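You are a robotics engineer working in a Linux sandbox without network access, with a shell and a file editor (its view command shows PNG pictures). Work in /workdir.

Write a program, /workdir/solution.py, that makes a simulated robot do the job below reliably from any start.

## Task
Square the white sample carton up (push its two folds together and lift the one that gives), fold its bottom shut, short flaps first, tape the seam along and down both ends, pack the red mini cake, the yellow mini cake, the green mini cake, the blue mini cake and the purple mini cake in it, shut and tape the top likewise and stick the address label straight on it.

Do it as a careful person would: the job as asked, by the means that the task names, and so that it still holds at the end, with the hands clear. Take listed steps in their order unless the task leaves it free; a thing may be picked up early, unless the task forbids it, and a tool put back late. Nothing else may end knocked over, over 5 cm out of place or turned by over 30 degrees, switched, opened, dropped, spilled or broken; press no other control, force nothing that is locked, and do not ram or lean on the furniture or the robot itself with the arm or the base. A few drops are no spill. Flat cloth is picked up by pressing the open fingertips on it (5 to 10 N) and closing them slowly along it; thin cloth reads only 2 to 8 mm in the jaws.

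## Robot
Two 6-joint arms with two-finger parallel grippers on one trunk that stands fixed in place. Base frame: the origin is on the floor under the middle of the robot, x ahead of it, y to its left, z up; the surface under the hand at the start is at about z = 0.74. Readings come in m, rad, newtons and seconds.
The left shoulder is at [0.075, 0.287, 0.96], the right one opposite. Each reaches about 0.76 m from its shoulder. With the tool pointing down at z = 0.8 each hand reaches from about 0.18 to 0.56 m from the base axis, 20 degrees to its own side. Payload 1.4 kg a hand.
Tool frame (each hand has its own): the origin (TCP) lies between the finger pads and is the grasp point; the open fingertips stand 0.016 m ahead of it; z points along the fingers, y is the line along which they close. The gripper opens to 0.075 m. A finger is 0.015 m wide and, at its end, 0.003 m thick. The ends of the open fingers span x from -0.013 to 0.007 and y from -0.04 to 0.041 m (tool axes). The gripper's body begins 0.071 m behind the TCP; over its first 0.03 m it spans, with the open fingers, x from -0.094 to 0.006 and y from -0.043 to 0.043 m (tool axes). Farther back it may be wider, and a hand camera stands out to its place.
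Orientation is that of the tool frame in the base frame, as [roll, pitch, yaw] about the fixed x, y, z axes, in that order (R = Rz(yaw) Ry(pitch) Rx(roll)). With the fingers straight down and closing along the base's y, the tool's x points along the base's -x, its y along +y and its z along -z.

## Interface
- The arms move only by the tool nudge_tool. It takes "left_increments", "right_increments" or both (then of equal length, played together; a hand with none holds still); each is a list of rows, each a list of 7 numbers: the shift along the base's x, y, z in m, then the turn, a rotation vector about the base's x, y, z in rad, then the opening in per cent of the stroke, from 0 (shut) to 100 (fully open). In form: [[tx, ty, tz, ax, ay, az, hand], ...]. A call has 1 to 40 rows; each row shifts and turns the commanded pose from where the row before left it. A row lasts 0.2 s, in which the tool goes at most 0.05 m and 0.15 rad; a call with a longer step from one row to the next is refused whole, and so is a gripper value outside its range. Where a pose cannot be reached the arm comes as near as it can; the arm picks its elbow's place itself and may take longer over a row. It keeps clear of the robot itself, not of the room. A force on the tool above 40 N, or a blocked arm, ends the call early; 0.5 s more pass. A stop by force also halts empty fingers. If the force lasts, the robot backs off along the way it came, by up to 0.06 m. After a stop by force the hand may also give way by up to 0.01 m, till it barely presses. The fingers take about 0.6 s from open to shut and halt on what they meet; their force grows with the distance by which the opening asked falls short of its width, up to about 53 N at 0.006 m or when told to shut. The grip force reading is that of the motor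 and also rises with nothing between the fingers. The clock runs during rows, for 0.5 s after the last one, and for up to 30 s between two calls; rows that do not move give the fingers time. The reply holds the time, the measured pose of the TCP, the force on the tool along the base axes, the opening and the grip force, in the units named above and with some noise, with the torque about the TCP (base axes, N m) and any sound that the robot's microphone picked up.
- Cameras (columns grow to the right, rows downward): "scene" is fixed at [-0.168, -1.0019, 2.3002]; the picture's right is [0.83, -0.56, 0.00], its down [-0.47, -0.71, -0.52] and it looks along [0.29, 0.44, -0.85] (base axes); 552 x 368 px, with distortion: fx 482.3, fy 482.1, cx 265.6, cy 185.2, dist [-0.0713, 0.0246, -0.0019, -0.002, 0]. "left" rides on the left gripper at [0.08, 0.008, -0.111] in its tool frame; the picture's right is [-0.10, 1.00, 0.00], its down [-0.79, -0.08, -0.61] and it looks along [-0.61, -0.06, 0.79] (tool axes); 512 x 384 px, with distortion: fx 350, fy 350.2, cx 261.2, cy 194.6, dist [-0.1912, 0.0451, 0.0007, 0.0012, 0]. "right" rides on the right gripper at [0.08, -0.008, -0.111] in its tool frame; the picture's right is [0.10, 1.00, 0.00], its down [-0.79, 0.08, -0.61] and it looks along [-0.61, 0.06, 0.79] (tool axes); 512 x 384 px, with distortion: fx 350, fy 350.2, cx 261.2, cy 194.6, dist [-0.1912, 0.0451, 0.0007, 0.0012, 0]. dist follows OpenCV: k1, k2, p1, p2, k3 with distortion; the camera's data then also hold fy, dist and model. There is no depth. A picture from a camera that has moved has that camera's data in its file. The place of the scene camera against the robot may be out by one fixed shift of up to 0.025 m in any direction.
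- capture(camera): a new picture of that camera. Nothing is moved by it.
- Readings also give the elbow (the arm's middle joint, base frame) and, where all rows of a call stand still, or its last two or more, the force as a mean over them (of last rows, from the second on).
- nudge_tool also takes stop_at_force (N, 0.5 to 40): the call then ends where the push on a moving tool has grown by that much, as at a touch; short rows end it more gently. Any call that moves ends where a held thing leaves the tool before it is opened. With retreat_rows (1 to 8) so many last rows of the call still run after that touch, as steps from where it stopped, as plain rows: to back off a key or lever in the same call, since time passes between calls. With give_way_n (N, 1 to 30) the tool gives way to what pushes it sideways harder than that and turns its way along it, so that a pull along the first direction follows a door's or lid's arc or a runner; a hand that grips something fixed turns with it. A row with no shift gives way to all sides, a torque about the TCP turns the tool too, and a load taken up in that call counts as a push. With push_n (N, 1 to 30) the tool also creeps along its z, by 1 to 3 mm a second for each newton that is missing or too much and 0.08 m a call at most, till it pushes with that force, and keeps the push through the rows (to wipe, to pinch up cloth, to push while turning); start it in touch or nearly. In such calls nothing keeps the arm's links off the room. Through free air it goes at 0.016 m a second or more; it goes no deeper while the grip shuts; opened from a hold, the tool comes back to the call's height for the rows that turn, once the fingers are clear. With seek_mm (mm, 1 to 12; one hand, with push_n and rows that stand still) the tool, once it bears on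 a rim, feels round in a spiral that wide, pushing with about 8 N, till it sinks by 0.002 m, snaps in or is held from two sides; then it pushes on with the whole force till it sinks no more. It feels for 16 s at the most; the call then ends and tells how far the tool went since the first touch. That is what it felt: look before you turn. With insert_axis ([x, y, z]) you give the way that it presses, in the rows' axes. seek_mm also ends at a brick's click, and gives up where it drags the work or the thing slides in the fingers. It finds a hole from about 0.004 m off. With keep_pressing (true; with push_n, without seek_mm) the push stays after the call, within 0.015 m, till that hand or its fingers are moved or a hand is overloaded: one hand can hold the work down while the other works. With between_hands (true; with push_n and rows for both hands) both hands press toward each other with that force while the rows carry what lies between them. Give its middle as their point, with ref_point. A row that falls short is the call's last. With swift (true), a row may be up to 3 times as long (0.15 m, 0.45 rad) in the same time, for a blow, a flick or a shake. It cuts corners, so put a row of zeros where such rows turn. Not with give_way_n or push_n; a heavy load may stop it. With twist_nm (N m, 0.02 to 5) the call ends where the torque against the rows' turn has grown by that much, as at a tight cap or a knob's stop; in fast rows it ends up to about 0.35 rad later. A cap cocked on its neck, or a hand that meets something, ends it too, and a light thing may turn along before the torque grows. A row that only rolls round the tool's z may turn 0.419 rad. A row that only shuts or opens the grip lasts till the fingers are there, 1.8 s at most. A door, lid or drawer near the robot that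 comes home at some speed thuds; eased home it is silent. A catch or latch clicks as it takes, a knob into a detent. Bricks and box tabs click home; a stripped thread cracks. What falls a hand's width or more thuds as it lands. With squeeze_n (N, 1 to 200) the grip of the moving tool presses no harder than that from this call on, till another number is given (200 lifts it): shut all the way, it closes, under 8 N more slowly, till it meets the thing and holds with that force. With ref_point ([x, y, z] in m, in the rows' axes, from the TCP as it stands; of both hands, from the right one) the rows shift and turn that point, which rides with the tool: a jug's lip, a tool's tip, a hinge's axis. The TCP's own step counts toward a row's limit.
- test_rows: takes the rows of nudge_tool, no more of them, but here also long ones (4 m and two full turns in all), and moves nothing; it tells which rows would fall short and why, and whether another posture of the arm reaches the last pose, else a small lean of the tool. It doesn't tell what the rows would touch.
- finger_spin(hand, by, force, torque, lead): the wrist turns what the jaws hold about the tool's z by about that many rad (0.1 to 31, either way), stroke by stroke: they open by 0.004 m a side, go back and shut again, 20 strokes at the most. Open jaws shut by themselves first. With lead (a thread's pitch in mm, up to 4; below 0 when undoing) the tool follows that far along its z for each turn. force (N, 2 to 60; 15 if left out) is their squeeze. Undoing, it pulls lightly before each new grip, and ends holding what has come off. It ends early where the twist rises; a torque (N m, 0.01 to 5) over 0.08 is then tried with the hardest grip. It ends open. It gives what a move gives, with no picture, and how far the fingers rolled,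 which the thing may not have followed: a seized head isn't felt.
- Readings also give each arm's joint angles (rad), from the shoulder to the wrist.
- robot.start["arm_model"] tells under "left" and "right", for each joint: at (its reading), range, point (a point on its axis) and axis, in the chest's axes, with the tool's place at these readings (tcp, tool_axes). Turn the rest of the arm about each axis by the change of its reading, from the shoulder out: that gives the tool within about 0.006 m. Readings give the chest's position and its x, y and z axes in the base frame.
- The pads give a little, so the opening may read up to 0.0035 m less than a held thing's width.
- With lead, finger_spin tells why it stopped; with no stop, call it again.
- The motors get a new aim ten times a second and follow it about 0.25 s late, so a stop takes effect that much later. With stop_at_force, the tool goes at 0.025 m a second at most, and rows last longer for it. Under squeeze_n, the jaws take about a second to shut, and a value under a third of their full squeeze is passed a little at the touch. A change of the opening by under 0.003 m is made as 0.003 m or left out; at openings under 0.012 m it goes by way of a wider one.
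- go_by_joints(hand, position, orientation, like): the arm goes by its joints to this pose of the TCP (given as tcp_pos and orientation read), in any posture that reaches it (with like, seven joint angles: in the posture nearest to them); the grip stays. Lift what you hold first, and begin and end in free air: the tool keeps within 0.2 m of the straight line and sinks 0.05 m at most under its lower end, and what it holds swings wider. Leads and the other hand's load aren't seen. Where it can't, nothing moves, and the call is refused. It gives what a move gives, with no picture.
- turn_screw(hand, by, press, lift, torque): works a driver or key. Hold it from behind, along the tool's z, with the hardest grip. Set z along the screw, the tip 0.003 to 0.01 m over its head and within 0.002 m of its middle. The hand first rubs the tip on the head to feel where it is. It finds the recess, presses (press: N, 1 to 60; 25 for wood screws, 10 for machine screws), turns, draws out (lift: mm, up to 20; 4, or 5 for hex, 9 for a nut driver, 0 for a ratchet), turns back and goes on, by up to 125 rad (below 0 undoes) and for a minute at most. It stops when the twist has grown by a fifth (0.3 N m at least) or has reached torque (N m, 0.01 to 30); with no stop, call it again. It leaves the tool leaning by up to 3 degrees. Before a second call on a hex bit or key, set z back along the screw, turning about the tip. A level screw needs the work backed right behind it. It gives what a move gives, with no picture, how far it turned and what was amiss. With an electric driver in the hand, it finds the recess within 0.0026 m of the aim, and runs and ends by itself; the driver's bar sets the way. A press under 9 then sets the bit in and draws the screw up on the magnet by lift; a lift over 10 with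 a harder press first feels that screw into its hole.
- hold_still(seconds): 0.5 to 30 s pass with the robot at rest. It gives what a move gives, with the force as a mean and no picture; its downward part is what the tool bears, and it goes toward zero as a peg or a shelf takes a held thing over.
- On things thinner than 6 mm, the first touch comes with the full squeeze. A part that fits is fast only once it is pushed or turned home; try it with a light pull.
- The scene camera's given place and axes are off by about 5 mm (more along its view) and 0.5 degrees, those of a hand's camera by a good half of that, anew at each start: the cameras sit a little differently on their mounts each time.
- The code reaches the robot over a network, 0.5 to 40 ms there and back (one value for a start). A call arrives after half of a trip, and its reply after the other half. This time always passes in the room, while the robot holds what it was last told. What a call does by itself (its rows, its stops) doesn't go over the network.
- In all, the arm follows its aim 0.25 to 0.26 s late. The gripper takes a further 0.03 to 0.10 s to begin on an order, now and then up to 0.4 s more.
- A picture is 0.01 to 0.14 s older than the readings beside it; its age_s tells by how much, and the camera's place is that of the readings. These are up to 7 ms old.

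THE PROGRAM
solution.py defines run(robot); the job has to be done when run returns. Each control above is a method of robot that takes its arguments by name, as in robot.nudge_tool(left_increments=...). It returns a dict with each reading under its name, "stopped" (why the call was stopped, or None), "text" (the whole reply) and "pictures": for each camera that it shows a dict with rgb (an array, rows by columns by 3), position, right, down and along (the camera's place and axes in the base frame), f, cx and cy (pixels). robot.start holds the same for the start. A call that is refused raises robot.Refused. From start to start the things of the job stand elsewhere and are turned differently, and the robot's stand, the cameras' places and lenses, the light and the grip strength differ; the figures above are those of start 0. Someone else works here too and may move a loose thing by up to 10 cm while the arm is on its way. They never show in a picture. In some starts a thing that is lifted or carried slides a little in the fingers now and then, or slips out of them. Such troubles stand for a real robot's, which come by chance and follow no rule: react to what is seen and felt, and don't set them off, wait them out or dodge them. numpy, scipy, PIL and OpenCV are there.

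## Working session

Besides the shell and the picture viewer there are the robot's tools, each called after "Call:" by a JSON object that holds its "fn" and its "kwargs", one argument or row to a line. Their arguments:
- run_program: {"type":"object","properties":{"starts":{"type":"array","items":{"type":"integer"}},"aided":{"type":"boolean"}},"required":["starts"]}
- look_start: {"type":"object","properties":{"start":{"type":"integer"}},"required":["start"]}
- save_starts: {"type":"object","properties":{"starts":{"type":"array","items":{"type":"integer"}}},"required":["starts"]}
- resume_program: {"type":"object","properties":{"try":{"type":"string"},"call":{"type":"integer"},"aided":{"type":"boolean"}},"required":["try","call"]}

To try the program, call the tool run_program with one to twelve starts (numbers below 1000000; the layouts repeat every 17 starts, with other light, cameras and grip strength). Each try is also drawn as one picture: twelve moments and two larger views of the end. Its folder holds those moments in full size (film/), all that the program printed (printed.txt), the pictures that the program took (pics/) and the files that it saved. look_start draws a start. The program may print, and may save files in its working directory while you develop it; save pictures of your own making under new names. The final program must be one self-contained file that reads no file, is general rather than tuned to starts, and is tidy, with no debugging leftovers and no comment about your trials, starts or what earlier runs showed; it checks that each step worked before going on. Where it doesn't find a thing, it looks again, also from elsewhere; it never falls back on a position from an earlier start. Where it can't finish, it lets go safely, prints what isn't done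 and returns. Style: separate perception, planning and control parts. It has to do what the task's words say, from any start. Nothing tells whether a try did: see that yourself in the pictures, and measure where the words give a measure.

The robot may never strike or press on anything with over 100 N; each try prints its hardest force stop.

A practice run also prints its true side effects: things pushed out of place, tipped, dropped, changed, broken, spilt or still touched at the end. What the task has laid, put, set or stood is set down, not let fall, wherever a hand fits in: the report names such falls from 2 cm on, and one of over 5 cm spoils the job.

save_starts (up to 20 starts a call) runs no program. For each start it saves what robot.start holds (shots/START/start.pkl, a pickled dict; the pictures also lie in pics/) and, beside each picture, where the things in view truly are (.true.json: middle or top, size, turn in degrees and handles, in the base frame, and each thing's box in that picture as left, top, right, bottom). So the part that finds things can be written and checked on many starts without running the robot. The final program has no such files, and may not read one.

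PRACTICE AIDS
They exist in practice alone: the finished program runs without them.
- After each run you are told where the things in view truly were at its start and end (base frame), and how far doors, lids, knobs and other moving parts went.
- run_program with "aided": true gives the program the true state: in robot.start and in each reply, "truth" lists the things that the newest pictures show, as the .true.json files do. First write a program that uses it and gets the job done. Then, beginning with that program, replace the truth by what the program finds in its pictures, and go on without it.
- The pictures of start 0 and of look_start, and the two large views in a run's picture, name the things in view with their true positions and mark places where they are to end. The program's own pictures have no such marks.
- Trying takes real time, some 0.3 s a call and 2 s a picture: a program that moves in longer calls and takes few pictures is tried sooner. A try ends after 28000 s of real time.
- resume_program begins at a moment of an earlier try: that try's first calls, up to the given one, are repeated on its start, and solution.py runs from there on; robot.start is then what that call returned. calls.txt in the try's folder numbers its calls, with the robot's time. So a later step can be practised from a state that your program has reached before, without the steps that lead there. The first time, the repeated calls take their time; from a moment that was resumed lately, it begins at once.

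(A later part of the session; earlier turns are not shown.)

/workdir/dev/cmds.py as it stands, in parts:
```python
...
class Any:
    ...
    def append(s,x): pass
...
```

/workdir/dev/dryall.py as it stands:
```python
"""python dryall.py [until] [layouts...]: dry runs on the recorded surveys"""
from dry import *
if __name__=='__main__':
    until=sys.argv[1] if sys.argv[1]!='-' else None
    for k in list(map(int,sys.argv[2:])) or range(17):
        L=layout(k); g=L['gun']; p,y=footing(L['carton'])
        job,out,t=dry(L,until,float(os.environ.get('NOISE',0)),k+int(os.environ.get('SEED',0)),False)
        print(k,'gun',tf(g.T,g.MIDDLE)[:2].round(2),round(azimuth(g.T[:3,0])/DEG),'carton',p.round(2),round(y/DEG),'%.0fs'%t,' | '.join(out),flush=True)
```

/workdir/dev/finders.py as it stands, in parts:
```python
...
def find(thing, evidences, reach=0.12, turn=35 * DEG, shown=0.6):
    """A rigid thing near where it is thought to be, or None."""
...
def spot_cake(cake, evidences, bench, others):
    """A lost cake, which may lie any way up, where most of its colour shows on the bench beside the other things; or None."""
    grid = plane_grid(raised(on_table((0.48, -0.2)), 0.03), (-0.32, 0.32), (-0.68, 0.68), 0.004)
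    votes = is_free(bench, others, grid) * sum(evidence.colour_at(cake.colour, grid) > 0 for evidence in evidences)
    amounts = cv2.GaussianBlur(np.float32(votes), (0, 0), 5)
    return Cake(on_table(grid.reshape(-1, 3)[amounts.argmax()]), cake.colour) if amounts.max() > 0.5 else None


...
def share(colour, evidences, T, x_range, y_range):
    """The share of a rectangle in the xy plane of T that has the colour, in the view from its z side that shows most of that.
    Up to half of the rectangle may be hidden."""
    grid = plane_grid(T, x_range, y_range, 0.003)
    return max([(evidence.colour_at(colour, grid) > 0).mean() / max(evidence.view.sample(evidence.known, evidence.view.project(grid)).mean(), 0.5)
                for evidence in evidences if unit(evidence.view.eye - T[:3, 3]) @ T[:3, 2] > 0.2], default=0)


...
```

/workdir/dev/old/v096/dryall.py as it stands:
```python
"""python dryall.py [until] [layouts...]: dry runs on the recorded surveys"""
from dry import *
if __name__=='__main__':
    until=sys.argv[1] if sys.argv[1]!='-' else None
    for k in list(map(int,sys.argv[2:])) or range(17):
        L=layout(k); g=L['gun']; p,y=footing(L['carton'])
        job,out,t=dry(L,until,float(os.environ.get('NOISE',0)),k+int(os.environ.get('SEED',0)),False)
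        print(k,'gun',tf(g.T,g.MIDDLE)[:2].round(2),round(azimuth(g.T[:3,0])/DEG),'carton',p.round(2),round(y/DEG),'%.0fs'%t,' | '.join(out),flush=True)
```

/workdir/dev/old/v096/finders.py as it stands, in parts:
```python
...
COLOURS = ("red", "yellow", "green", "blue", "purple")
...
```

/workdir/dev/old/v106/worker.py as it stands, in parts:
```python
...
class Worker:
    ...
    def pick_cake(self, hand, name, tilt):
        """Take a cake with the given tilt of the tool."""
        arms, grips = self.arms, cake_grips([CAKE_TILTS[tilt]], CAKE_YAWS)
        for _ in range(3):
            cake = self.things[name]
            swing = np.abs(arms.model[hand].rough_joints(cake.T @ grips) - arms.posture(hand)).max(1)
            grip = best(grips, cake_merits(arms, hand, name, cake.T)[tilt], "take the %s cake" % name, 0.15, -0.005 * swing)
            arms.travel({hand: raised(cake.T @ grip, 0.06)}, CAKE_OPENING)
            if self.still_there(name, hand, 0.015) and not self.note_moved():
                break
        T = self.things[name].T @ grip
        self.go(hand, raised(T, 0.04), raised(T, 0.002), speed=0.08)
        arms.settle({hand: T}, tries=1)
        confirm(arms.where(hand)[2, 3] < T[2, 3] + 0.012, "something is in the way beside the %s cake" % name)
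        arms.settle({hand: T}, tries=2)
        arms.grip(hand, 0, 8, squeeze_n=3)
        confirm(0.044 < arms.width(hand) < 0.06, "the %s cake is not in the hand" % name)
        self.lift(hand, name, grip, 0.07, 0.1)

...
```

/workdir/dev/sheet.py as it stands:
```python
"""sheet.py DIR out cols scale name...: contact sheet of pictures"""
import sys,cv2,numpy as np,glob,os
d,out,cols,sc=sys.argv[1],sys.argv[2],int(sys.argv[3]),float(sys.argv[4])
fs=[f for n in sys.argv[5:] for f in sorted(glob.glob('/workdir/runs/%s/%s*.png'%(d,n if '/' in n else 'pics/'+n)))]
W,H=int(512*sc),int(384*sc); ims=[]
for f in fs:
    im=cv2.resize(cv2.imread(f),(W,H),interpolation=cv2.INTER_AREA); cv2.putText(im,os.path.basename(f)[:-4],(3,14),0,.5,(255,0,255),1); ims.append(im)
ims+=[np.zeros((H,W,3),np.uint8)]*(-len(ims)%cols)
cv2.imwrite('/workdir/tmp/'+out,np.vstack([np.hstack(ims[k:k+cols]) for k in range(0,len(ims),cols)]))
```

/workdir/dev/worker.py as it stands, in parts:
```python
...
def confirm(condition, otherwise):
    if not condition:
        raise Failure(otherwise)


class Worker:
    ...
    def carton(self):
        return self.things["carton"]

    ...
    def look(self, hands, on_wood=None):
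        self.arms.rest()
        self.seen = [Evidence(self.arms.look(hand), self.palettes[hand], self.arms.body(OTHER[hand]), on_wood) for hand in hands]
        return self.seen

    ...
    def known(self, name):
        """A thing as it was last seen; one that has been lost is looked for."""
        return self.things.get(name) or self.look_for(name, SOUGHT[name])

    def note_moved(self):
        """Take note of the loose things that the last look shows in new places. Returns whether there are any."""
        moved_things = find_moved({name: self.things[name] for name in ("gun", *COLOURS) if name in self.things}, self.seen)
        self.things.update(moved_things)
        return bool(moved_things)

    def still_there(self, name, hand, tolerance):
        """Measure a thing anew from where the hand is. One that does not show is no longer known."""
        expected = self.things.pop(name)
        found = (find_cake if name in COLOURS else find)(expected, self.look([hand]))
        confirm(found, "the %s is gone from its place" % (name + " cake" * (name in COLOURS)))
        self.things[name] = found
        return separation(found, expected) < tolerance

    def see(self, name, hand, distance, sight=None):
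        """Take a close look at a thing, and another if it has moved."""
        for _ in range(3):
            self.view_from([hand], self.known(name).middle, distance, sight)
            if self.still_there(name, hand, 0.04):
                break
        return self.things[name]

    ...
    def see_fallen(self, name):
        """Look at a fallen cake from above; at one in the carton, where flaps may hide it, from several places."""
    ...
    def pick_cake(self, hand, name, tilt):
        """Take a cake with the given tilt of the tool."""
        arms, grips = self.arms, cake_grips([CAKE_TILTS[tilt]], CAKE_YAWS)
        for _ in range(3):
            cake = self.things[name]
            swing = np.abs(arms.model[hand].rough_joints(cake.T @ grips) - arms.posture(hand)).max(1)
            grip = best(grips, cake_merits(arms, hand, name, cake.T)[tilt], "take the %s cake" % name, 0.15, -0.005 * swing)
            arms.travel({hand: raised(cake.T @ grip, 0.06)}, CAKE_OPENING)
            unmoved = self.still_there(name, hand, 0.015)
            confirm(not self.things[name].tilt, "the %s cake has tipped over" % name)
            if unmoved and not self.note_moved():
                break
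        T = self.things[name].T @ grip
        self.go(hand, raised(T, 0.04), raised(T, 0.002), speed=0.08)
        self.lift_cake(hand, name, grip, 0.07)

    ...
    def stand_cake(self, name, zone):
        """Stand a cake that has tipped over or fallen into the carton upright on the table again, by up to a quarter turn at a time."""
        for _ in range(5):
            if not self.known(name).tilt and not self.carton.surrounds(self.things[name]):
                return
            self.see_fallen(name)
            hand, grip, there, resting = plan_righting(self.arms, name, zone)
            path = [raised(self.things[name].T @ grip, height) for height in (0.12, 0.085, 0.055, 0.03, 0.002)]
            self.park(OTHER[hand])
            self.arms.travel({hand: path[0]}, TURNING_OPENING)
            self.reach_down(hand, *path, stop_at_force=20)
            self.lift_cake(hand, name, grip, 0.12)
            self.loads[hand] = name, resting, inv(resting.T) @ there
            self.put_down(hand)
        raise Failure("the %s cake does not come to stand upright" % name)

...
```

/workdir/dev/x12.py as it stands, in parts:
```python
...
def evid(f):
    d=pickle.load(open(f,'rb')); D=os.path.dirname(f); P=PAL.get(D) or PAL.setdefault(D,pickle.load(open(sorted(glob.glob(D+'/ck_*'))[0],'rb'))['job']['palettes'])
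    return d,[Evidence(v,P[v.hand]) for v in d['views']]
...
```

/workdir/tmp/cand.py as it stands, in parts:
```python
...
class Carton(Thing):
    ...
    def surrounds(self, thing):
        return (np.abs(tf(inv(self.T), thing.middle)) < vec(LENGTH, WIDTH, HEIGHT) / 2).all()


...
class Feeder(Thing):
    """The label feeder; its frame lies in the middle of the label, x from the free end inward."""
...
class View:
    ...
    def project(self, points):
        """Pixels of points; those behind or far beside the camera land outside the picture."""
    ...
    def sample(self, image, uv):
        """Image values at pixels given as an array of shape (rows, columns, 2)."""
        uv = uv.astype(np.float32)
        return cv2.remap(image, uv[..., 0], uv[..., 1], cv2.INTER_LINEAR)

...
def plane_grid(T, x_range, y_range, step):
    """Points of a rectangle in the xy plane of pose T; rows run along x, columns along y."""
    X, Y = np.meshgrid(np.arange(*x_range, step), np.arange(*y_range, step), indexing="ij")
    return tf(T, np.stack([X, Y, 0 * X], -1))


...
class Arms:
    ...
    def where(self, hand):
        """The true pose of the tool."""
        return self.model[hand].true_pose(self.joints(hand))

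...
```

View /workdir/tmp/a.png

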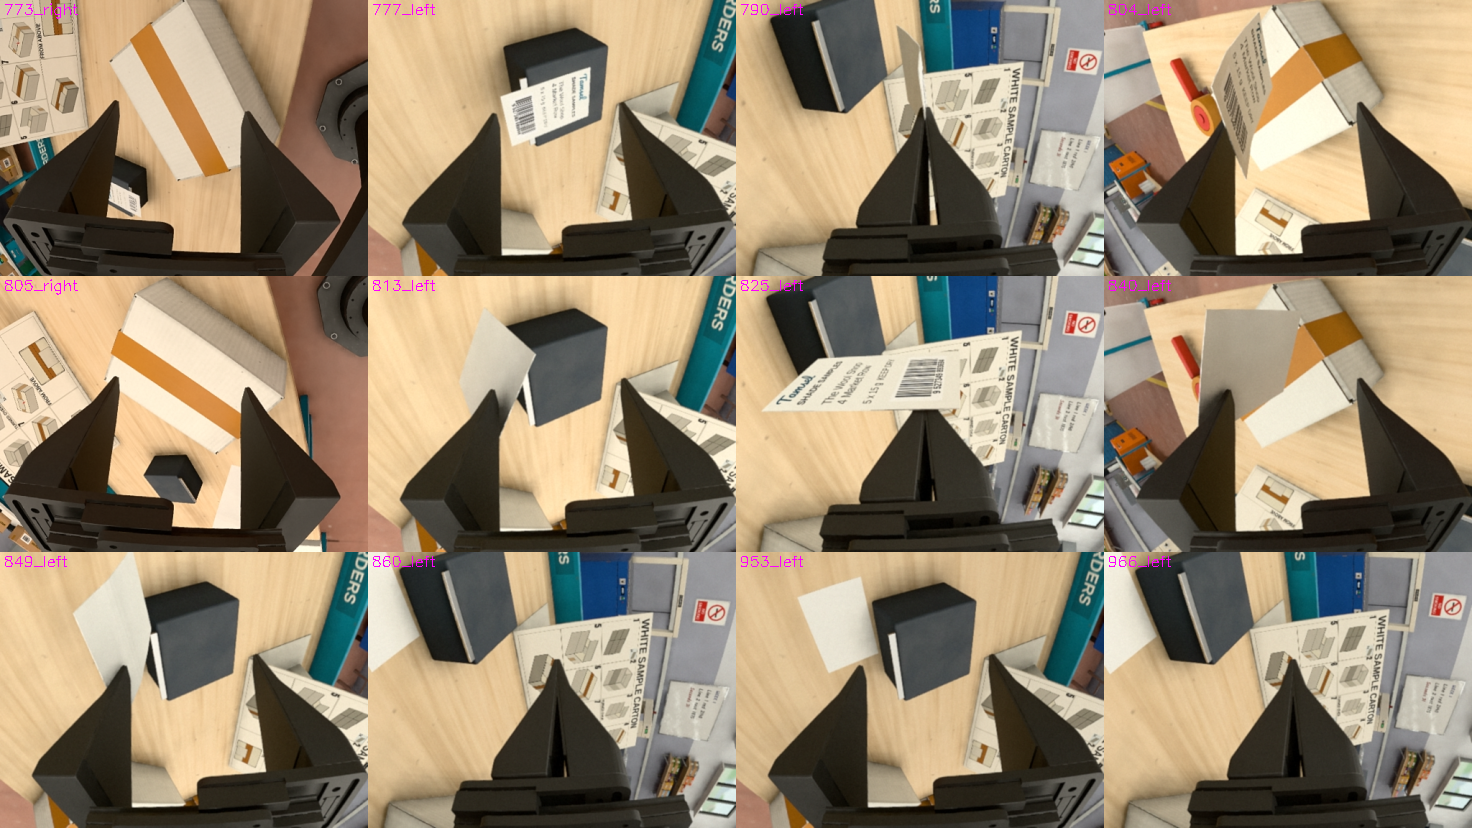

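View /workdir/tmp/b.png

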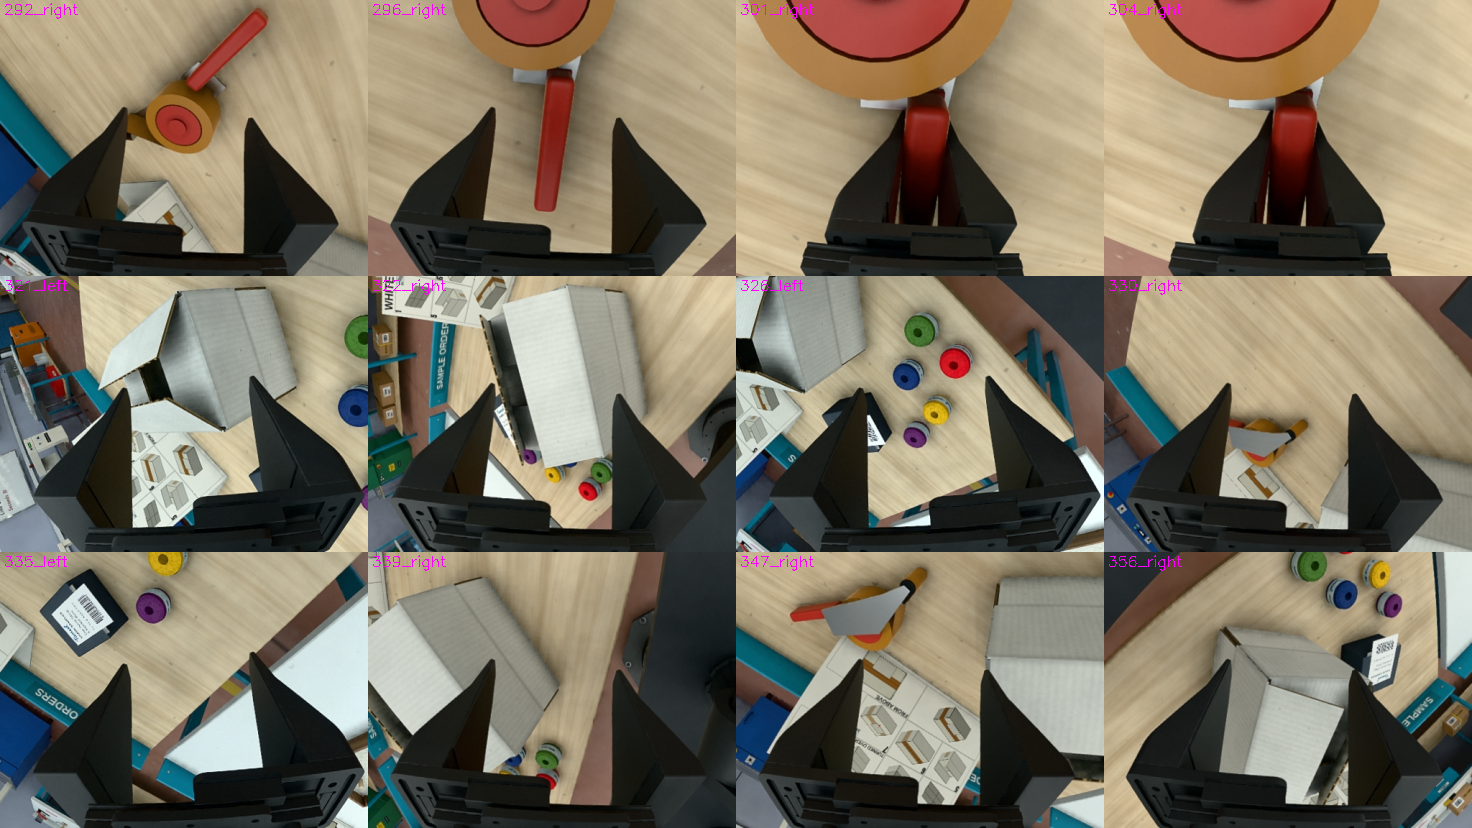

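```bash
cd /workdir/dev; sed -n 10,92p finders.py; sed -n 358,392p finders.py; cat x12.py; grep -n "class Feeder" -A28 things.py; grep -n "class Gun(" -A32 things.py; grep -n "class Cake" -A62 things.py; grep -n "class View" -A45 views.py
```

```text
SOUGHT = {"gun": Gun.lying_at((0, 0), 0), "carton": lying_carton((0, 0), -PI / 2, FLAT), "feeder": Feeder(on_table((0, 0), 0, Feeder.HEIGHT)),
          **{colour: Cake(on_table((0, 0)), colour) for colour in COLOURS}}


class Palette:
    """What white looks like to a hand's camera, by the wood and the white card on the table, and which pixels the open gripper covers."""

    def __init__(self, views):
        grid = plane_grid(on_table((0, 0)), (0.3, 0.7), (-0.8, 0.4), 0.01)
        rgb = np.concatenate([view.sample(view.rgb, view.project(grid)).reshape(-1, 3) for view in views]) + 1.0
        rgb = rgb[rgb[:, 0] > 100]
        hues = rgb / rgb[:, 1:2]

        def like(colour, within=0.04):
            return np.linalg.norm(hues / colour * colour[1] - 1, axis=1) < within

        wood = max(rgb[::len(rgb) // 150], key=lambda wood: like(wood).sum() + like(wood / WOOD).sum())
        self.white = np.median(rgb[like(wood, 0.08)], 0) / WOOD
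        value = np.sort([(view.rgb / self.white).max(2) for view in views], 0)
        dark = cv2.morphologyEx(((value[-2] < 0.5) & (value[-4] < 0.4)).astype(np.uint8), cv2.MORPH_CLOSE, np.ones((15, 15)))
        self.gripper = cv2.dilate(dark, np.ones((9, 9))) > 0


class Evidence:
    """What the pixels of a view say about colours and edges. Dark pixels on the spheres (of the other arm) say nothing."""

    def __init__(self, view, palette, spheres=None, on_wood=None):
        self.view, self.maps = view, {}
        self.rgb = cv2.GaussianBlur((view.rgb / palette.white).astype(np.float32), (0, 0), 0.7)
        height, width = self.rgb.shape[:2]
        pixels = np.mgrid[1.5:height:4, 1.5:width:4][::-1].transpose(1, 2, 0)
        rays = view.rays(pixels.reshape(-1, 2))
        rays /= np.linalg.norm(rays, axis=1)[:, None]

        def as_image(values):
            return cv2.resize(values.reshape(pixels.shape[:2]).astype(np.float32), (width, height))

        hidden = palette.gripper
        if spheres is not None:
            centres, radii = spheres[0][0] - view.eye, spheres[1] + 0.008
            behind = (rays @ centres.T > np.sqrt(np.maximum((centres ** 2).sum(1) - radii ** 2, 0))).any(1)
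            hidden = hidden | (cv2.dilate(as_image(behind) * (self.rgb.max(2) < 0.5), np.ones((9, 9))) > 0)
        self.known = np.pad(~hidden[3:-3, 3:-3], 3).astype(np.float32)
        ground = view.eye + rays * ((TABLE_Z - view.eye[2]) / np.minimum(rays[:, 2:], -1e-6))
        self.on_wood = 1.0 if on_wood is None else as_image(on_wood(ground))

    def colour(self, name):
        """An image that is 1 where the view speaks for this colour and -1 where it speaks against it."""
        if name not in self.maps:
            hue, saturation, value = cv2.split(cv2.cvtColor(self.rgb, cv2.COLOR_RGB2HSV))
            if name == "white":
                pale = saturation < 0.18
                verdict = np.where(pale, 0.15 + 0.85 * self.on_wood, np.minimum(self.colour("brown"), 0)) * (value > 0.28)
            elif name == "black":
                verdict = np.where((value < 0.45) & (saturation * value < 0.15), 1, -1)
            else:
                middle, spread, least = HUES[name]
                verdict = np.where((np.abs(wrap(hue - middle, 360)) < spread) & (saturation > least) & (saturation * value > 0.07), 1, -1)
            self.maps[name] = (verdict * self.known).astype(np.float32)
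        return self.maps[name]

    def shades(self, blur):
        """Brightness, warmth and greenness, blurred."""
        if blur not in self.maps:
            mixture = np.array([[0.3, 0.4, 0.3], [1.5, 0, -1.5], [-0.75, 1.5, -0.75]], np.float32)
            self.maps[blur] = cv2.GaussianBlur(cv2.transform(np.log(self.rgb + 0.08), mixture), (0, 0), blur)
        return self.maps[blur]

    def colour_at(self, name, points):
        """The verdicts on a colour at points given by (row, column, xyz)."""
        return self.view.sample(self.colour(name), self.view.project(points))

    def edges_at(self, pieces, blur):
        """How clearly pieces of edge, given by (row, column, end, xyz), show; below 0 where they do not."""
        ends = self.view.project(pieces).astype(np.float32)
        first, along = ends[:, :, 0], ends[:, :, 1] - ends[:, :, 0]
        across = along[..., ::-1] * np.float32([1, -1]) * (blur / (np.linalg.norm(along, axis=-1, keepdims=True) + 1e-6))
        spots = [first + part * along for part in (0.15, 0.5, 0.85)]
        steps = np.array([self.view.sample(self.shades(blur), uv + across) - self.view.sample(self.shades(blur), uv - across) for uv in spots])
        contrast = np.maximum(np.linalg.norm(steps.mean(0), axis=-1) - 0.7 * np.sqrt(steps.var(0).sum(-1)), 0)
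        return (contrast / (contrast + 0.12) - 0.2) * self.view.sample(self.known, spots[0]) * self.view.sample(self.known, spots[2])



def share(colour, evidences, T, x_range, y_range):
    """The share of a rectangle in the xy plane of T that has the colour, in the view from its z side that shows most of that.
    Up to half of the rectangle may be hidden."""
    grid = plane_grid(T, x_range, y_range, 0.003)
    return max([(evidence.colour_at(colour, grid) > 0).mean() / max(evidence.view.sample(evidence.known, evidence.view.project(grid)).mean(), 0.5)
                for evidence in evidences if unit(evidence.view.eye - T[:3, 3]) @ T[:3, 2] > 0.2], default=0)


def holds(carton, colour, evidences):
    """Whether the top of a cake shows inside the open carton."""
    return share(colour, evidences, carton.T @ pose((FLOOR + 0.035) * EZ), (-0.115, 0.115), (-0.08, 0.08)) > 0.015


def shows_label(T, evidences):
    return share("white", evidences, T, (-0.02, 0.05), (-0.03, 0.03)) > 0.4


def taped_share(carton, evidences, first, last):
    """The share of the seam between two places along it on which tape shows."""
    return share("tape", evidences, carton.T @ pose(TOP * EZ), (first, last), (-0.007, 0.008))


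def taped_depth(carton, evidences, side):
    """How far the tape reaches down an end wall."""
    wall = carton.T @ pose((side * END, 0, TOP), frame(side * EX, x=-EZ))
    depths = np.arange(0.015, 0.05, 0.003)
    return next((depth for depth in depths if share("tape", evidences, wall, (depth, depth + 0.001), (-0.05, 0.05)) < 0.25), depths[-1])
from drive import *
def evid(f):
    d=pickle.load(open(f,'rb')); D=os.path.dirname(f); P=PAL.get(D) or PAL.setdefault(D,pickle.load(open(sorted(glob.glob(D+'/ck_*'))[0],'rb'))['job']['palettes'])
    return d,[Evidence(v,P[v.hand]) for v in d['views']]
PAL={}
def fits(c,ev):
    fs=[find(c.tilted(t),ev,turn=PI) for t in (0,45,90)]
    return fs,[f and round(1e3*float(agreement(f,ev,1.2)[0]),2) for f in fs]
if __name__=='__main__':
    for f in sorted(glob.glob('/workdir/runs/114*/see_*_inside.pkl'))[:6]:
        d,ev=evid(f); ct=d['expected']; c=Cake(raised(ct.T,FLOOR),'blue'); fs,a=fits(c,ev); x=find_cake(c,ev)
        print(a,x and (x.tilt,tf(inv(ct.T),x.middle),ct.T[:3,:3].T@x.T[:3,2],'%.2f'%likeness(x,ev)))
    R=[];t0=time.time()
    for f in sorted(glob.glob('/workdir/runs/0[89]*/see_*_cake.pkl'))[::int(sys.argv[1])]:
        d,ev=evid(f); c=Cake(d['expected'].T,d['expected'].colour)
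        if c.colour not in d['things']: continue
        fs,a=fits(c,ev); R.append((max(x or 0 for x in a[1:])/(a[0] or 1e-3),f[14:],a))
    R.sort(); print(len(R),time.time()-t0,np.percentile([r[0] for r in R],(50,90,97))); print(*R[-6:],sep='\n')
306:class Feeder(Thing):
307-    """The label feeder; its frame lies in the middle of the label, x from the free end inward."""
308-    LABEL, OVERHANG, HEIGHT, MIDDLE = vec(0.114, 0.076), 0.025, 0.075, vec(0.02, 0, -0.02)
309-
310-    def blocks(self):
311-        return [Block(self.T, (-0.033, 0.087), (-0.06, 0.06), (-self.HEIGHT, 0)), self.solids()[1]]
312-
313-    def solids(self):
314-        return [Block(self.T, (-0.026, 0.081), (-0.058, 0.058), (-self.HEIGHT, -0.001), "black"),
315-                Block(self.T, (-0.057, 0.057), (-0.038, 0.038), (-0.0005, 0), "white")]
316-
317-
318-class Bench(Thing):
319-    """The table top; its frame lies on the near edge, x inward."""
320-
321-    def inside(self, points):
322-        """How far points lie behind the near edge."""
323-        return tf(inv(self.T), points)[..., 0]
324-
325-    def blocks(self):
326-        return [Block(self.T, (0.68, 1), (-1, 1), (0, 0.2))]
327-
328-
329-class Board(Thing):
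330-    """The board with the instructions; its frame lies in the middle of its foot, x away from the robot."""
331-
332-    def blocks(self):
333-        return [Block(self.T @ pose(R=ry(12 * DEG)), (0, 0.2), (-0.23, 0.23), (-0.1, 0.33))]
334-
238:class Gun(Thing):
239-    """The tape gun's frame lies in its roller, x from the handle to the roller, y toward the roll and z along the roller."""
240-    MASS, CENTRE, MIDDLE = 0.42, vec(-0.125, 0.045, 0), vec(-0.1415, 0.0505, 0)
241-    AXLE, ROLLER, HALF_WIDTH, SIZE, THICKNESS = vec(-0.1045, 0.059, 0), 0.012, 0.029, 0.16, 0.012
242-    BALLS = np.vstack([balls((0, 0, -0.015), (0, 0, 0.015), 0.015, 2), balls((-0.03, 0.012, 0), (-0.055, 0.015, 0), 0.027, 2),
243-                       [np.r_[vec(-0.1045, 0.059, 0) + 0.031 * heading(a), 0.029] for a in np.arange(8) * PI / 4],
244-                       balls((-0.15, 0.005, -0.011), (-0.15, 0.09, -0.011), 0.018, 3), balls((-0.17, 0.032, 0), (-0.283, 0.032, 0), 0.017, 5)])
245-
246-    @classmethod
247-    def lying_at(cls, place, yaw):
248-        return cls(on_table(place, yaw, cls.HALF_WIDTH) @ pose(-cls.MIDDLE))
249-
250-    def points(self):
251-        return tf(self.T, [(x, y, z) for z in (-0.025, 0.025) for x, y in (
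252-            (0.012, 0), (-0.02, 0.04), (-0.06, -0.005), (-0.06, 0.09), (-0.1045, 0.113), (-0.15, 0.095), (-0.15, 0), (-0.22, 0.032), (-0.295, 0.032))])
253-
254-    def blocks(self):
255-        return [Block(self.T, (-0.158, -0.05), (0.0, 0.113), (-0.029, 0.029)), Block(self.T, (-0.06, 0.012), (-0.012, 0.04), (-0.029, 0.029)),
256-                Block(self.T, (-0.295, -0.15), (0.021, 0.043), (-0.029, 0.017))]
257-
258-    def solids(self):
259-        axle = self.T @ pose(self.AXLE)
260-        return [Block(self.T, (-0.293, -0.166), (0.023, 0.043), (-0.016, 0.016), "red"),
261-                Drum(axle, 0.036, (0.02, 0.0235), "red"), Drum(axle, 0.054, (-0.025, 0.023), "brown")]
262-
263-
264-class GunNose(Gun):
265-    """The front of the gun as it shows from below: the tape on its way from the roll to the roller."""
266-    MIDDLE, SIZE = vec(-0.04, 0.01, 0), 0.065
267-
268-    def solids(self):
269-        tape = (-0.022, 0.026)
270-        return [Block(self.T, (-0.007, 0.013), (-0.015, 0.005), tape, "brown"), Drum(self.T @ pose(self.AXLE), 0.054, tape, "brown"),
274:class Cake(Thing):
275-    """A mini cake; its frame lies in the middle of its base. One that has tipped over has its y axis level."""
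276-    RADIUS, HEIGHT, MIDDLE, SIZE = 0.0275, 0.04, vec(0, 0, 0.02), 0.06
277-    MASS, CENTRE, THICKNESS = 0.015, MIDDLE, 0.03
278-    BALLS = np.array([np.r_[0.009 * heading(a)[:2], 0.02, 0.02] for a in np.arange(4) * PI / 2])
279-
280-    def __init__(self, foot, colour, tilt=0):
281-        """The cake that rests on the origin of a level frame, tilted about its y axis (degrees)."""
282-        self.colour, self.tilt = colour, tilt
283-        self.rise, self.TURN = (self.RADIUS, PI) if tilt % 180 else (self.MIDDLE[2], 0)
284-        super().__init__(foot @ pose(self.rise * EZ, ry(tilt * DEG)) @ pose(-self.MIDDLE))
285-
286-    @property
287-    def foot(self):
288-        return pose(self.middle - self.rise * EZ, self.T[:3, :3] @ ry(-self.tilt * DEG))
289-
290-    def tilted(self, tilt):
291-        return Cake(self.foot, self.colour, tilt)
292-
293-    def facing(self, direction):
294-        """The cake as it is or turned end for end, so that its top faces that way."""
295-        return self if self.T[:3, 2] @ direction > 0 else self.tilted(wrap(self.tilt + 180, 360))
296-
297-    def blocks(self):
298-        return [Drum(self.T, self.RADIUS, (0, self.HEIGHT))]
299-
300-    def solids(self):
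301-        base = [Drum(self.T, 0.0255, (0.001, 0.01), self.colour)] if self.tilt else []
302-        return [Drum(self.T, 0.0255, (0.026, 0.037), self.colour), Drum(self.T, 0.008, (0.03, 0.0372), self.colour),
303-                Drum(self.T, 0.0272, (0.009, 0.027), "white")] + base
304-
305-
306-class Feeder(Thing):
307-    """The label feeder; its frame lies in the middle of the label, x from the free end inward."""
308-    LABEL, OVERHANG, HEIGHT, MIDDLE = vec(0.114, 0.076), 0.025, 0.075, vec(0.02, 0, -0.02)
309-
310-    def blocks(self):
311-        return [Block(self.T, (-0.033, 0.087), (-0.06, 0.06), (-self.HEIGHT, 0)), self.solids()[1]]
312-
313-    def solids(self):
314-        return [Block(self.T, (-0.026, 0.081), (-0.058, 0.058), (-self.HEIGHT, -0.001), "black"),
315-                Block(self.T, (-0.057, 0.057), (-0.038, 0.038), (-0.0005, 0), "white")]
316-
317-
318-class Bench(Thing):
319-    """The table top; its frame lies on the near edge, x inward."""
320-
321-    def inside(self, points):
322-        """How far points lie behind the near edge."""
323-        return tf(inv(self.T), points)[..., 0]
324-
325-    def blocks(self):
326-        return [Block(self.T, (0.68, 1), (-1, 1), (0, 0.2))]
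327-
328-
329-class Board(Thing):
330-    """The board with the instructions; its frame lies in the middle of its foot, x away from the robot."""
331-
332-    def blocks(self):
333-        return [Block(self.T @ pose(R=ry(12 * DEG)), (0, 0.2), (-0.23, 0.23), (-0.1, 0.33))]
334-
335-
336-def separation(a, b):
7:class View:
8-    """A picture together with the place of its camera."""
9-
10-    def __init__(self, picture, hand, joints, model):
11-        self.rgb = picture["rgb"]
12-        self.K = np.array([[picture["f"], 0, picture["cx"]], [0, picture.get("fy", picture["f"]), picture["cy"]], [0, 0, 1]])
13-        self.dist = np.array(picture.get("dist", np.zeros(5)), float)
14-        self.hand, self.joints, self.sag = hand, joints, model.sag(joints)
15-        self.in_tool = inv(forward(hand, joints)) @ pose(picture["position"], frame(picture["along"], x=picture["right"]))
16-        self.T = self.pose_under(model)
17-
18-    def pose_under(self, model):
19-        return model.true_pose(self.joints, self.sag) @ self.in_tool @ model.mount
20-
21-    @property
22-    def eye(self):
23-        return self.T[:3, 3]
24-
25-    def project(self, points):
26-        """Pixels of points; those behind or far beside the camera land outside the picture."""
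27-        c = tf(inv(self.T), points)
28-        depth = np.maximum(c[..., 2], 1e-6)
29-        x, y = c[..., 0] / depth, c[..., 1] / depth
30-        r2 = x * x + y * y
31-        k1, k2, p1, p2, _ = self.dist
32-        k = 1 + k1 * r2 + k2 * r2 * r2
33-        uv = np.stack([self.K[0, 0] * (x * k + 2 * p1 * x * y + p2 * (r2 + 2 * x * x)) + self.K[0, 2],
34-                       self.K[1, 1] * (y * k + p1 * (r2 + 2 * y * y) + 2 * p2 * x * y) + self.K[1, 2]], -1)
35-        return np.where((r2 > 2)[..., None], -1000.0, uv)
36-
37-    def shows(self, uv, border=3):
38-        height, width = self.rgb.shape[:2]
39-        return (uv[..., 0] > border) & (uv[..., 0] < width - 1 - border) & (uv[..., 1] > border) & (uv[..., 1] < height - 1 - border)
40-
41-    def directions(self, uv):
42-        """Undistorted image-plane coordinates of pixels."""
43-        return cv2.undistortPointsIter(np.asarray(uv, float).reshape(-1, 1, 2), self.K, self.dist, None, None,
44-                                       (3, 20, 1e-6)).reshape(-1, 2)
45-
46-    def rays(self, uv):
47-        xy = self.directions(uv)
48-        return np.c_[xy, np.ones(len(xy))] @ self.T[:3, :3].T
49-
50-    def sample(self, image, uv):
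51-        """Image values at pixels given as an array of shape (rows, columns, 2)."""
52-        uv = uv.astype(np.float32)
```

```bash
cd /workdir; cat runs/121_start5039/pics/790_left.json; echo; cat runs/121_start5039/pics/777_left.json; echo; ls runs/121_start5039/ runs/121_start5040; ls -d runs/10[0-9]_* runs/11[0-9]_* runs/121_* | tr '\n' ' '; sed -n 322,345p runs/121_start5040/calls.txt; cat dev/proof.py
```

```text
{"position": [0.4113, 0.1704, 1.0002], "right": [0.3171, -0.0764, 0.9454], "down": [-0.6437, -0.7494, 0.1554], "along": [0.6964, -0.6578, -0.2868], "f": 350.0, "cx": 261.2, "cy": 194.6, "fy": 350.2, "dist": [-0.1912, 0.0451, 0.0007, 0.0012, 0], "model": "radial", "age_s": 0.045}
{"position": [0.5293, 0.275, 1.0368], "right": [0.8542, -0.0524, 0.5174], "down": [-0.4161, -0.6659, 0.6194], "along": [0.312, -0.7442, -0.5906], "f": 350.0, "cx": 261.2, "cy": 194.6, "fy": 350.2, "dist": [-0.1912, 0.0451, 0.0007, 0.0012, 0], "model": "radial", "age_s": 0.036}
runs/121_start5039/:
calls.txt
film
film.png
pics
printed.txt
solution.py

runs/121_start5040:
calls.txt
film
film.png
pics
printed.txt
solution.py
runs/100_start391 runs/101_start391 runs/102_start391 runs/103_start391 runs/104_start391 runs/105_start391 runs/106_start395 runs/106_start396 runs/106_start397 runs/106_start398 runs/106_start399 runs/106_start400 runs/106_start401 runs/106_start405 runs/106_start406 runs/106_start407 runs/106_start408 runs/106_start409 runs/107_start402 runs/107_start403 runs/107_start404 runs/107_start410 runs/107_start411 runs/107_start419 runs/107_start420 runs/107_start421 runs/107_start425 runs/107_start427 runs/107_start428 runs/107_start442 runs/108_start402 runs/109_start420 runs/110_start360 runs/111_start5002 runs/111_start5003 runs/111_start5004 runs/111_start5005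 runs/111_start5006 runs/111_start5007 runs/111_start5008 runs/111_start5012 runs/111_start5013 runs/111_start5014 runs/111_start5015 runs/111_start5016 runs/112_start5007 runs/113_start5007 runs/114_start5007 runs/115_start5007 runs/116_start5007 runs/117_start5007 runs/118_start5007 runs/119_start395 runs/119_start396 runs/119_start397 runs/121_start5029 runs/121_start5030 runs/121_start5031 runs/121_start5032 runs/121_start5033 runs/121_start5034 runs/121_start5035 runs/121_start5036 runs/121_start5037 runs/121_start5038 runs/121_start5039 runs/121_start5040 322 577.8 s nudge_tool
323 579.0 s nudge_tool
324 581.0 s nudge_tool
325 581.7 s nudge_tool
326 582.5 s nudge_tool
327 587.0 s nudge_tool
328 588.0 s hold_still
329 588.0 s capture
330 588.1 s capture
331 595.0 s nudge_tool
332 596.8 s nudge_tool
333 597.9 s hold_still
334 597.9 s capture
335 601.0 s nudge_tool
336 603.7 s nudge_tool
337 604.7 s hold_still
338 604.7 s capture
339 608.2 s nudge_tool
340 610.0 s nudge_tool
341 611.0 s hold_still
342 611.0 s capture
343 613.8 s nudge_tool
344 617.8 s nudge_tool
345 618.8 s hold_still
"""proof.py RUN out starts...: per start: bottom taped (L,R), cakes inside, end (L,R), scene at the end"""
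import sys,glob,cv2,numpy as np,os
run,out=sys.argv[1:3]; rows=[]
def five(f):
    im=cv2.imread(f).astype(np.float32); h,s,v=cv2.split(cv2.cvtColor(im/255,cv2.COLOR_BGR2HSV))
    return min((((np.abs((h-m+180)%360-180)<w)&(s>t)&(v>.15)).sum() for m,w,t in((0,14,.5),(50,9,.6),(100,30,.3),(225,18,.55),(300,28,.35))))
for s in sys.argv[3:]:
    d='/workdir/runs/%s_start%s'%(run,s); P=sorted(glob.glob(d+'/pics/*.png')); n=[int(os.path.basename(p).split('_')[0]) for p in P]
    T=[k for k in range(1,len(P)) if n[k]-n[k-1]>45]
    pairs=[k for k in range(len(P)-1) if 'left' in P[k] and n[k+1]==n[k]+1]
    packed=[k for k in pairs if T[0]<k<T[-1] and k-2 not in pairs and k-3 not in pairs and 10<n[k]-n[k-1]<17 and 5<n[k-1]-n[k-2]<13][-1]
    fs=[P[T[0]],P[T[0]+1],max(P[packed:packed+2],key=five),P[pairs[-1]],P[pairs[-1]+1]]
    ims=[cv2.resize(cv2.imread(f),(288,216),interpolation=cv2.INTER_AREA) for f in fs]
    ims.append(cv2.resize(cv2.imread(sorted(glob.glob(d+'/film/*.png'))[-1]),(324,216),interpolation=cv2.INTER_AREA))
    for im,f in zip(ims,fs): cv2.putText(im,s+' '+os.path.basename(f)[:5],(3,14),0,.45,(255,0,255),1)
    rows.append(np.hstack(ims)); print(s,len(T),[n[k] for k in T])
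cv2.imwrite(out,np.vstack(rows))
```

```bash
cd /workdir/dev; ls ../runs/121_start5032/pics | grep png | tail -40 | head -12 | tr '\n' ' '; ./py sheet.py 121_start5032 a.png 3 0.9 38?_left 390_right 435_right 480_right 618_right; cat ../runs/121_start5032/pics/390_right.json; grep -n "^HUES" -A3 *.py | head; ./py - <<'E'
import cv2,numpy as np
for n,p in (('790',(130,50)),('813',(280,130)),('777',(290,130)),('777',(130,200))):
    im=cv2.imread(f'/workdir/runs/121_start5039/pics/{n}_left.png')[...,::-1].astype(int)
    print(n,im[p[1]-4:p[1]+4,p[0]-4:p[0]+4].mean((0,1)))
E
grep -n "^WOOD" *.py | head -2; ls ../runs/09[0-9]*/see_*feeder* | wc -l
```

```text
334_left.png 335_right.png 342_left.png 343_right.png 356_left.png 357_right.png 360_left.png 361_right.png 372_left.png 373_right.png 385_left.png 386_right.png {"position": [0.232, 0.1689, 0.8416], "right": [-0.7542, 0.6363, -0.1623], "down": [-0.0606, 0.1786, 0.9821], "along": [0.6538, 0.7505, -0.0961], "f": 350.0, "cx": 261.2, "cy": 194.6, "fy": 350.2, "dist": [-0.1912, 0.0451, 0.0007, 0.0012, 0], "model": "radial", "age_s": 0.021}finders.py:7:HUES = {"red": (0, 14, 0.5), "brown": (30, 9, 0.56), "yellow": (47, 9, 0.56), "green": (100, 32, 0.3),
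finders.py-8-        "blue": (225, 18, 0.52), "purple": (302, 26, 0.33), "wood": (35, 14, 0.18), "tape": (32, 11, 0.38)}
finders.py-9-WOOD = vec(0.96, 0.85, 0.72)
finders.py-10-SOUGHT = {"gun": Gun.lying_at((0, 0), 0), "carton": lying_carton((0, 0), -PI / 2, FLAT), "feeder": Feeder(on_table((0, 0), 0, Feeder.HEIGHT)),
790 [78.1875   82.109375 82.234375]
813 [87.703125 90.703125 90.125   ]
777 [229.9375   227.234375 212.53125 ]
777 [231.484375 200.015625 153.5     ]
finders.py:9:WOOD = vec(0.96, 0.85, 0.72)
23
```

View /workdir/tmp/a.png

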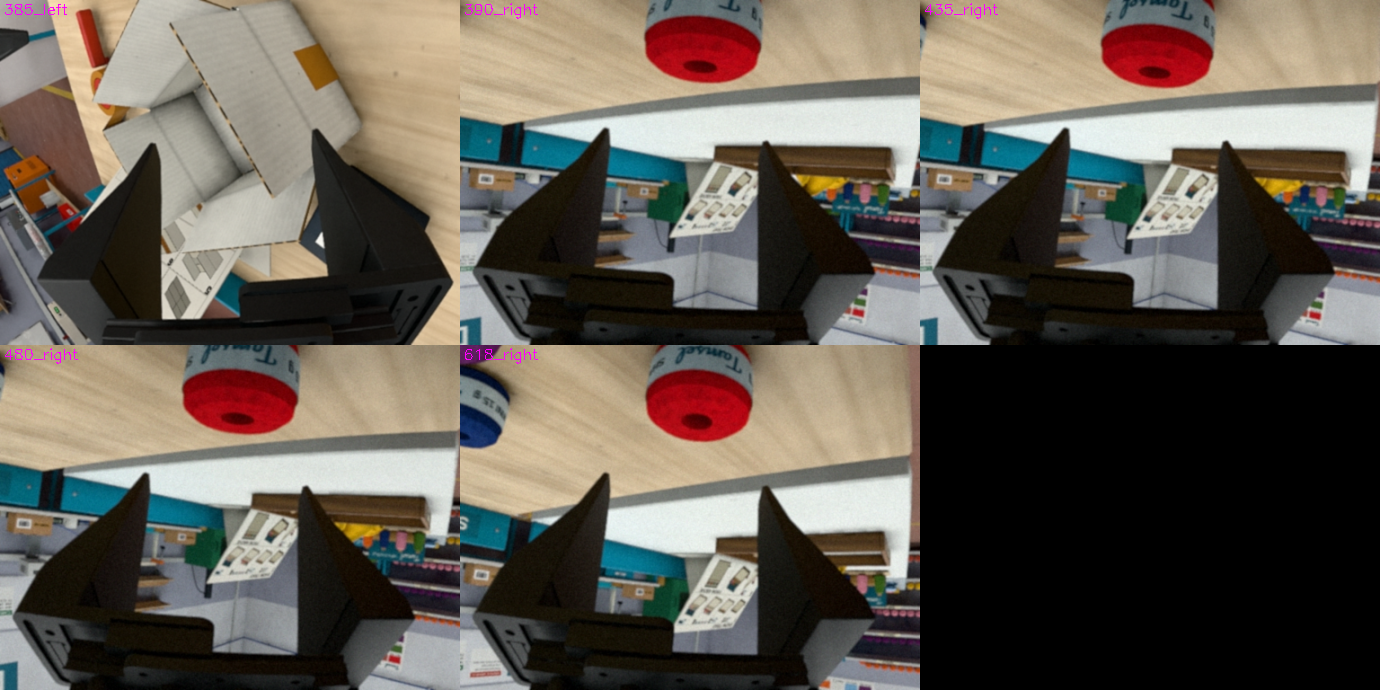

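```bash
cd /workdir/dev; diff -q worker.py old/v121/worker.py; diff -q finders.py old/v121/finders.py; ./py - <<'E'
def sub(f,a,b):
    s=open(f).read(); assert s.count(a)==1,(f,a,s.count(a)); open(f,'w').write(s.replace(a,b))
sub('worker.py','''    def still_there(self, name, hand, tolerance):''','''    def still_there(self, name, hand, tolerance, finder=find):''')
sub('worker.py','''        found = (find_cake if name in COLOURS else find)(expected, self.look([hand]))''','''        found = finder(expected, self.look([hand]))''')
sub('worker.py','''            if self.still_there(name, hand, 0.04):''','''            if self.still_there(name, hand, 0.04, find_cake if name in COLOURS else find):''')
sub('worker.py','''            unmoved = self.still_there(name, hand, 0.015)
            confirm(not self.things[name].tilt, "the %s cake has tipped over" % name)
            if unmoved and not self.note_moved():
''','''            if self.still_there(name, hand, 0.015) and not self.note_moved():
''')
sub('worker.py','''        for _ in range(5):
            if not self.known(name).tilt and not self.carton.surrounds(self.things[name]):
                return
            self.see_fallen(name)
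''','''        def stands():
            return not self.known(name).tilt and not self.carton.surrounds(self.things[name])

        for turns in range(6):
            if turns or not stands():
                self.see_fallen(name)
            if stands():
                return
''')
sub('finders.py','''    """A lost cake, which may lie any way up, where most of its colour shows on the bench beside the other things; or None."""''',
'''    """A lost cake where most of its colour shows on the bench beside the other things, or None. It counts as tipped over until it is seen closely."""''')
sub('finders.py','''[amounts.argmax()]), cake.colour) if amounts.max()''','''[amounts.argmax()]), cake.colour, 90) if amounts.max()''')
sub('finders.py','''            elif name == "black":
''','''            elif name == "paper":
                verdict = np.where((saturation < 0.18) & (value > 0.55), 1, -1)
            elif name == "black":
''')
sub('finders.py','''    return share("white", evidences, T, (-0.02, 0.05), (-0.03, 0.03)) > 0.4''','''    return share("paper", evidences, T, (-0.02, 0.05), (-0.03, 0.03)) > 0.4''')
E
diff old/v106/worker.py worker.py | head -150; grep -n "still_there\|COLOURS" job.py plans.py planning.py search.py mover.py | cut -c1-170
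cat > x31.py <<'E'
from x12 import *
R=[]
for f in sorted(glob.glob('/workdir/runs/*/see_*feeder*.pkl')):
    try: d,ev=evid(f)
    except Exception as e: continue
    fd=find(Feeder(d['expected'].T),ev)
    if not fd: print('nf',f); continue
    g=plane_grid(fd.T,(-0.02,0.05),(-0.03,0.03),0.003); e=ev[0]
    v=e.view.sample(e.rgb.max(2),e.view.project(g))
    t=e.view.sample(e.rgb.max(2),e.view.project(plane_grid(fd.T,(0.065,0.075),(-0.04,0.04),0.003)))
    R.append((share('paper',ev,fd.T,(-0.02,0.05),(-0.03,0.03)),share('white',ev,fd.T,(-0.02,0.05),(-0.03,0.03)),np.percentile(v,60),np.percentile(t,60)))
R=np.array(R); print(len(R)); print(np.percentile(R,(0,10,50,90,100),axis=0).round(2))
E
timeout 100 ./py x31.py
```

```text
86c86
<                 found = find_anywhere(thing, evidences, self.things["bench"], others)
---
>                 found = (spot_cake if name in COLOURS else find_anywhere)(thing, evidences, self.things["bench"], others)
102c102
<     def still_there(self, name, hand, tolerance, **options):
---
>     def still_there(self, name, hand, tolerance, finder=find):
105c105
<         found = find(expected, self.look([hand]), **options)
---
>         found = finder(expected, self.look([hand]))
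110c110
<     def see(self, name, hand, distance):
---
>     def see(self, name, hand, distance, sight=None):
113,114c113,114
<             self.view_from([hand], self.known(name).middle, distance)
<             if self.still_there(name, hand, 0.04):
---
>             self.view_from([hand], self.known(name).middle, distance, sight)
>             if self.still_there(name, hand, 0.04, find_cake if name in COLOURS else find):
117a118,132
>     def look_inside(self, x=0.0, y=0.05):
>         self.arms.travel({"right": plan_view(self.arms, "right", self.carton.at(x, y, 0), -EZ)}, speed=0.16, turn=0.55)
>         return self.look(["right"])
> 
>     def see_fallen(self, name):
>         """Look at a fallen cake from above; at one in the carton, where flaps may hide it, from several places."""
>         cake = self.things[name]
>         if self.carton.surrounds(cake):
>             evidences = [self.look_inside(*spot)[0] for spot in ((-0.02, -0.07), (0.05, 0), (0, 0.07))]
>             found = find_cake(self.things.pop(name), evidences)
>             confirm(found, "the %s cake cannot be made out in the carton" % name)
>             self.things[name] = found
>         else:
>             self.see(name, "left" if cake.middle[1] > -0.05 else "right", 0.36, -EZ)
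> 
150a166,171
>     def reach_down(self, hand, above, *path, **options):
>         """Lower a hand along an exact path."""
>         self.arrive(hand, above, speed=0.1)
>         self.arms.bias[hand] = (self.arms.aimed(hand) - above)[:3, 3]
>         self.arms.track([{hand: [Step(T)]} for T in path], speed=0.06, **options)
> 
223a245,249
>         self.lift_cake(hand, name, grip, 0.07)
> 
>     def lift_cake(self, hand, name, grip, height):
>         """Close the hand gently on the cake between its fingers, and raise it."""
>         arms, T = self.arms, self.things[name].T @ grip
229c255
<         self.lift(hand, name, grip, 0.07, 0.1)
---
>         self.lift(hand, name, grip, height, 0.1)
237a264,283
>     def stand_cake(self, name, zone):
>         """Stand a cake that has tipped over or fallen into the carton upright on the table again, by up to a quarter turn at a time."""
>         def stands():
>             return not self.known(name).tilt and not self.carton.surrounds(self.things[name])
> 
>         for turns in range(6):
>             if turns or not stands():
>                 self.see_fallen(name)
>             if stands():
>                 return
>             hand, grip, there, resting = plan_righting(self.arms, name, zone)
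>             path = [raised(self.things[name].T @ grip, height) for height in (0.12, 0.085, 0.055, 0.03, 0.002)]
>             self.park(OTHER[hand])
>             self.arms.travel({hand: path[0]}, TURNING_OPENING)
>             self.reach_down(hand, *path, stop_at_force=20)
>             self.lift_cake(hand, name, grip, 0.12)
>             self.loads[hand] = name, resting, inv(resting.T) @ there
>             self.put_down(hand)
>         raise Failure("the %s cake does not come to stand upright" % name)
> 
288a335
>             self.stand_cake(name, zone)
job.py:415:        spots = (CAKE_SPOTS[COLOURS.index(name)][1:], (0.05, 0.05), (-0.02, -0.07))
job.py:446:        paths, setting = plan_packing(arms, self.carton, COLOURS.index(name))
job.py:520:                ("turn it over", self.turn_over), *[("pack the %s cake" % name, functools.partial(self.pack, name)) for name in COLOURS],
plans.py:390:        without, touched = (("carton", name), inside_blocks(yielding, COLOURS.index(name))) if inside else ((name,), ())
plans.py:426:    merits = np.min([arms.merits("right", poses, PACKING_OPENING, ("carton", *COLOURS), beside, ends=0) for poses in paths], 0)
76
[[0.96 0.96 0.95 0.31]
 [0.97 0.97 1.06 0.34]
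 [0.97 0.97 1.15 0.38]
 [0.99 0.99 1.26 0.41]
 [1.   1.   1.34 0.45]]
```

```bash
cd /workdir/dev; ./py proof.py 121 /workdir/tmp/p1.png 5029 5030 5031 5033 5034; ./py proof.py 121 /workdir/tmp/p2.png 5035 5036 5037 5038; cat x29.py | head -30; cat da.sh
```

```text
5029 2 [350, 794]
5030 2 [345, 706]
5031 2 [380, 759]
5033 2 [352, 786]
5034 2 [330, 733]
5035 2 [344, 720]
5036 2 [365, 747]
5037 2 [374, 764]
5038 2 [345, 720]
"""the built file on a recorded run: survey, then its cake finders"""
import importlib.util, rec, numpy as np, ast, builtins, symtable
spec=importlib.util.spec_from_file_location('sol','/workdir/solution.py'); S=importlib.util.module_from_spec(spec); spec.loader.exec_module(S)
def walk(t):
    for s in t.get_symbols():
        if s.is_global() and s.is_referenced() and not hasattr(S,s.get_name()) and not hasattr(builtins,s.get_name()): print('UNDEFINED',s.get_name())
    for c in t.get_children(): walk(c)
walk(symtable.symtable(open('/workdir/solution.py').read(),'s','exec'))
L=rec.load('096_355')
class Diverged(BaseException): pass
class Replay:
    start=L[0][3]; n=0; Refused=Exception
    def __getattr__(s,name):
        def f(**kw):
            s.n+=1
            if L[s.n][1]!=name: raise Diverged
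            return L[s.n][3]
        return f
r=Replay(); job=S.Job(r)
try:
    for what,step in job.steps(): step(); print('ok',r.n,what,flush=True)
except Diverged: print('diverged at',r.n)
#!/bin/bash
# da.sh until layouts...: dry runs, two at a time
export OMP_NUM_THREADS=1 OPENBLAS_NUM_THREADS=1; u=$1; shift
echo "$@" | tr ' ' '\n' | xargs -P2 -I{} /workdir/dev/py dryall.py $u {} | sort -n
```

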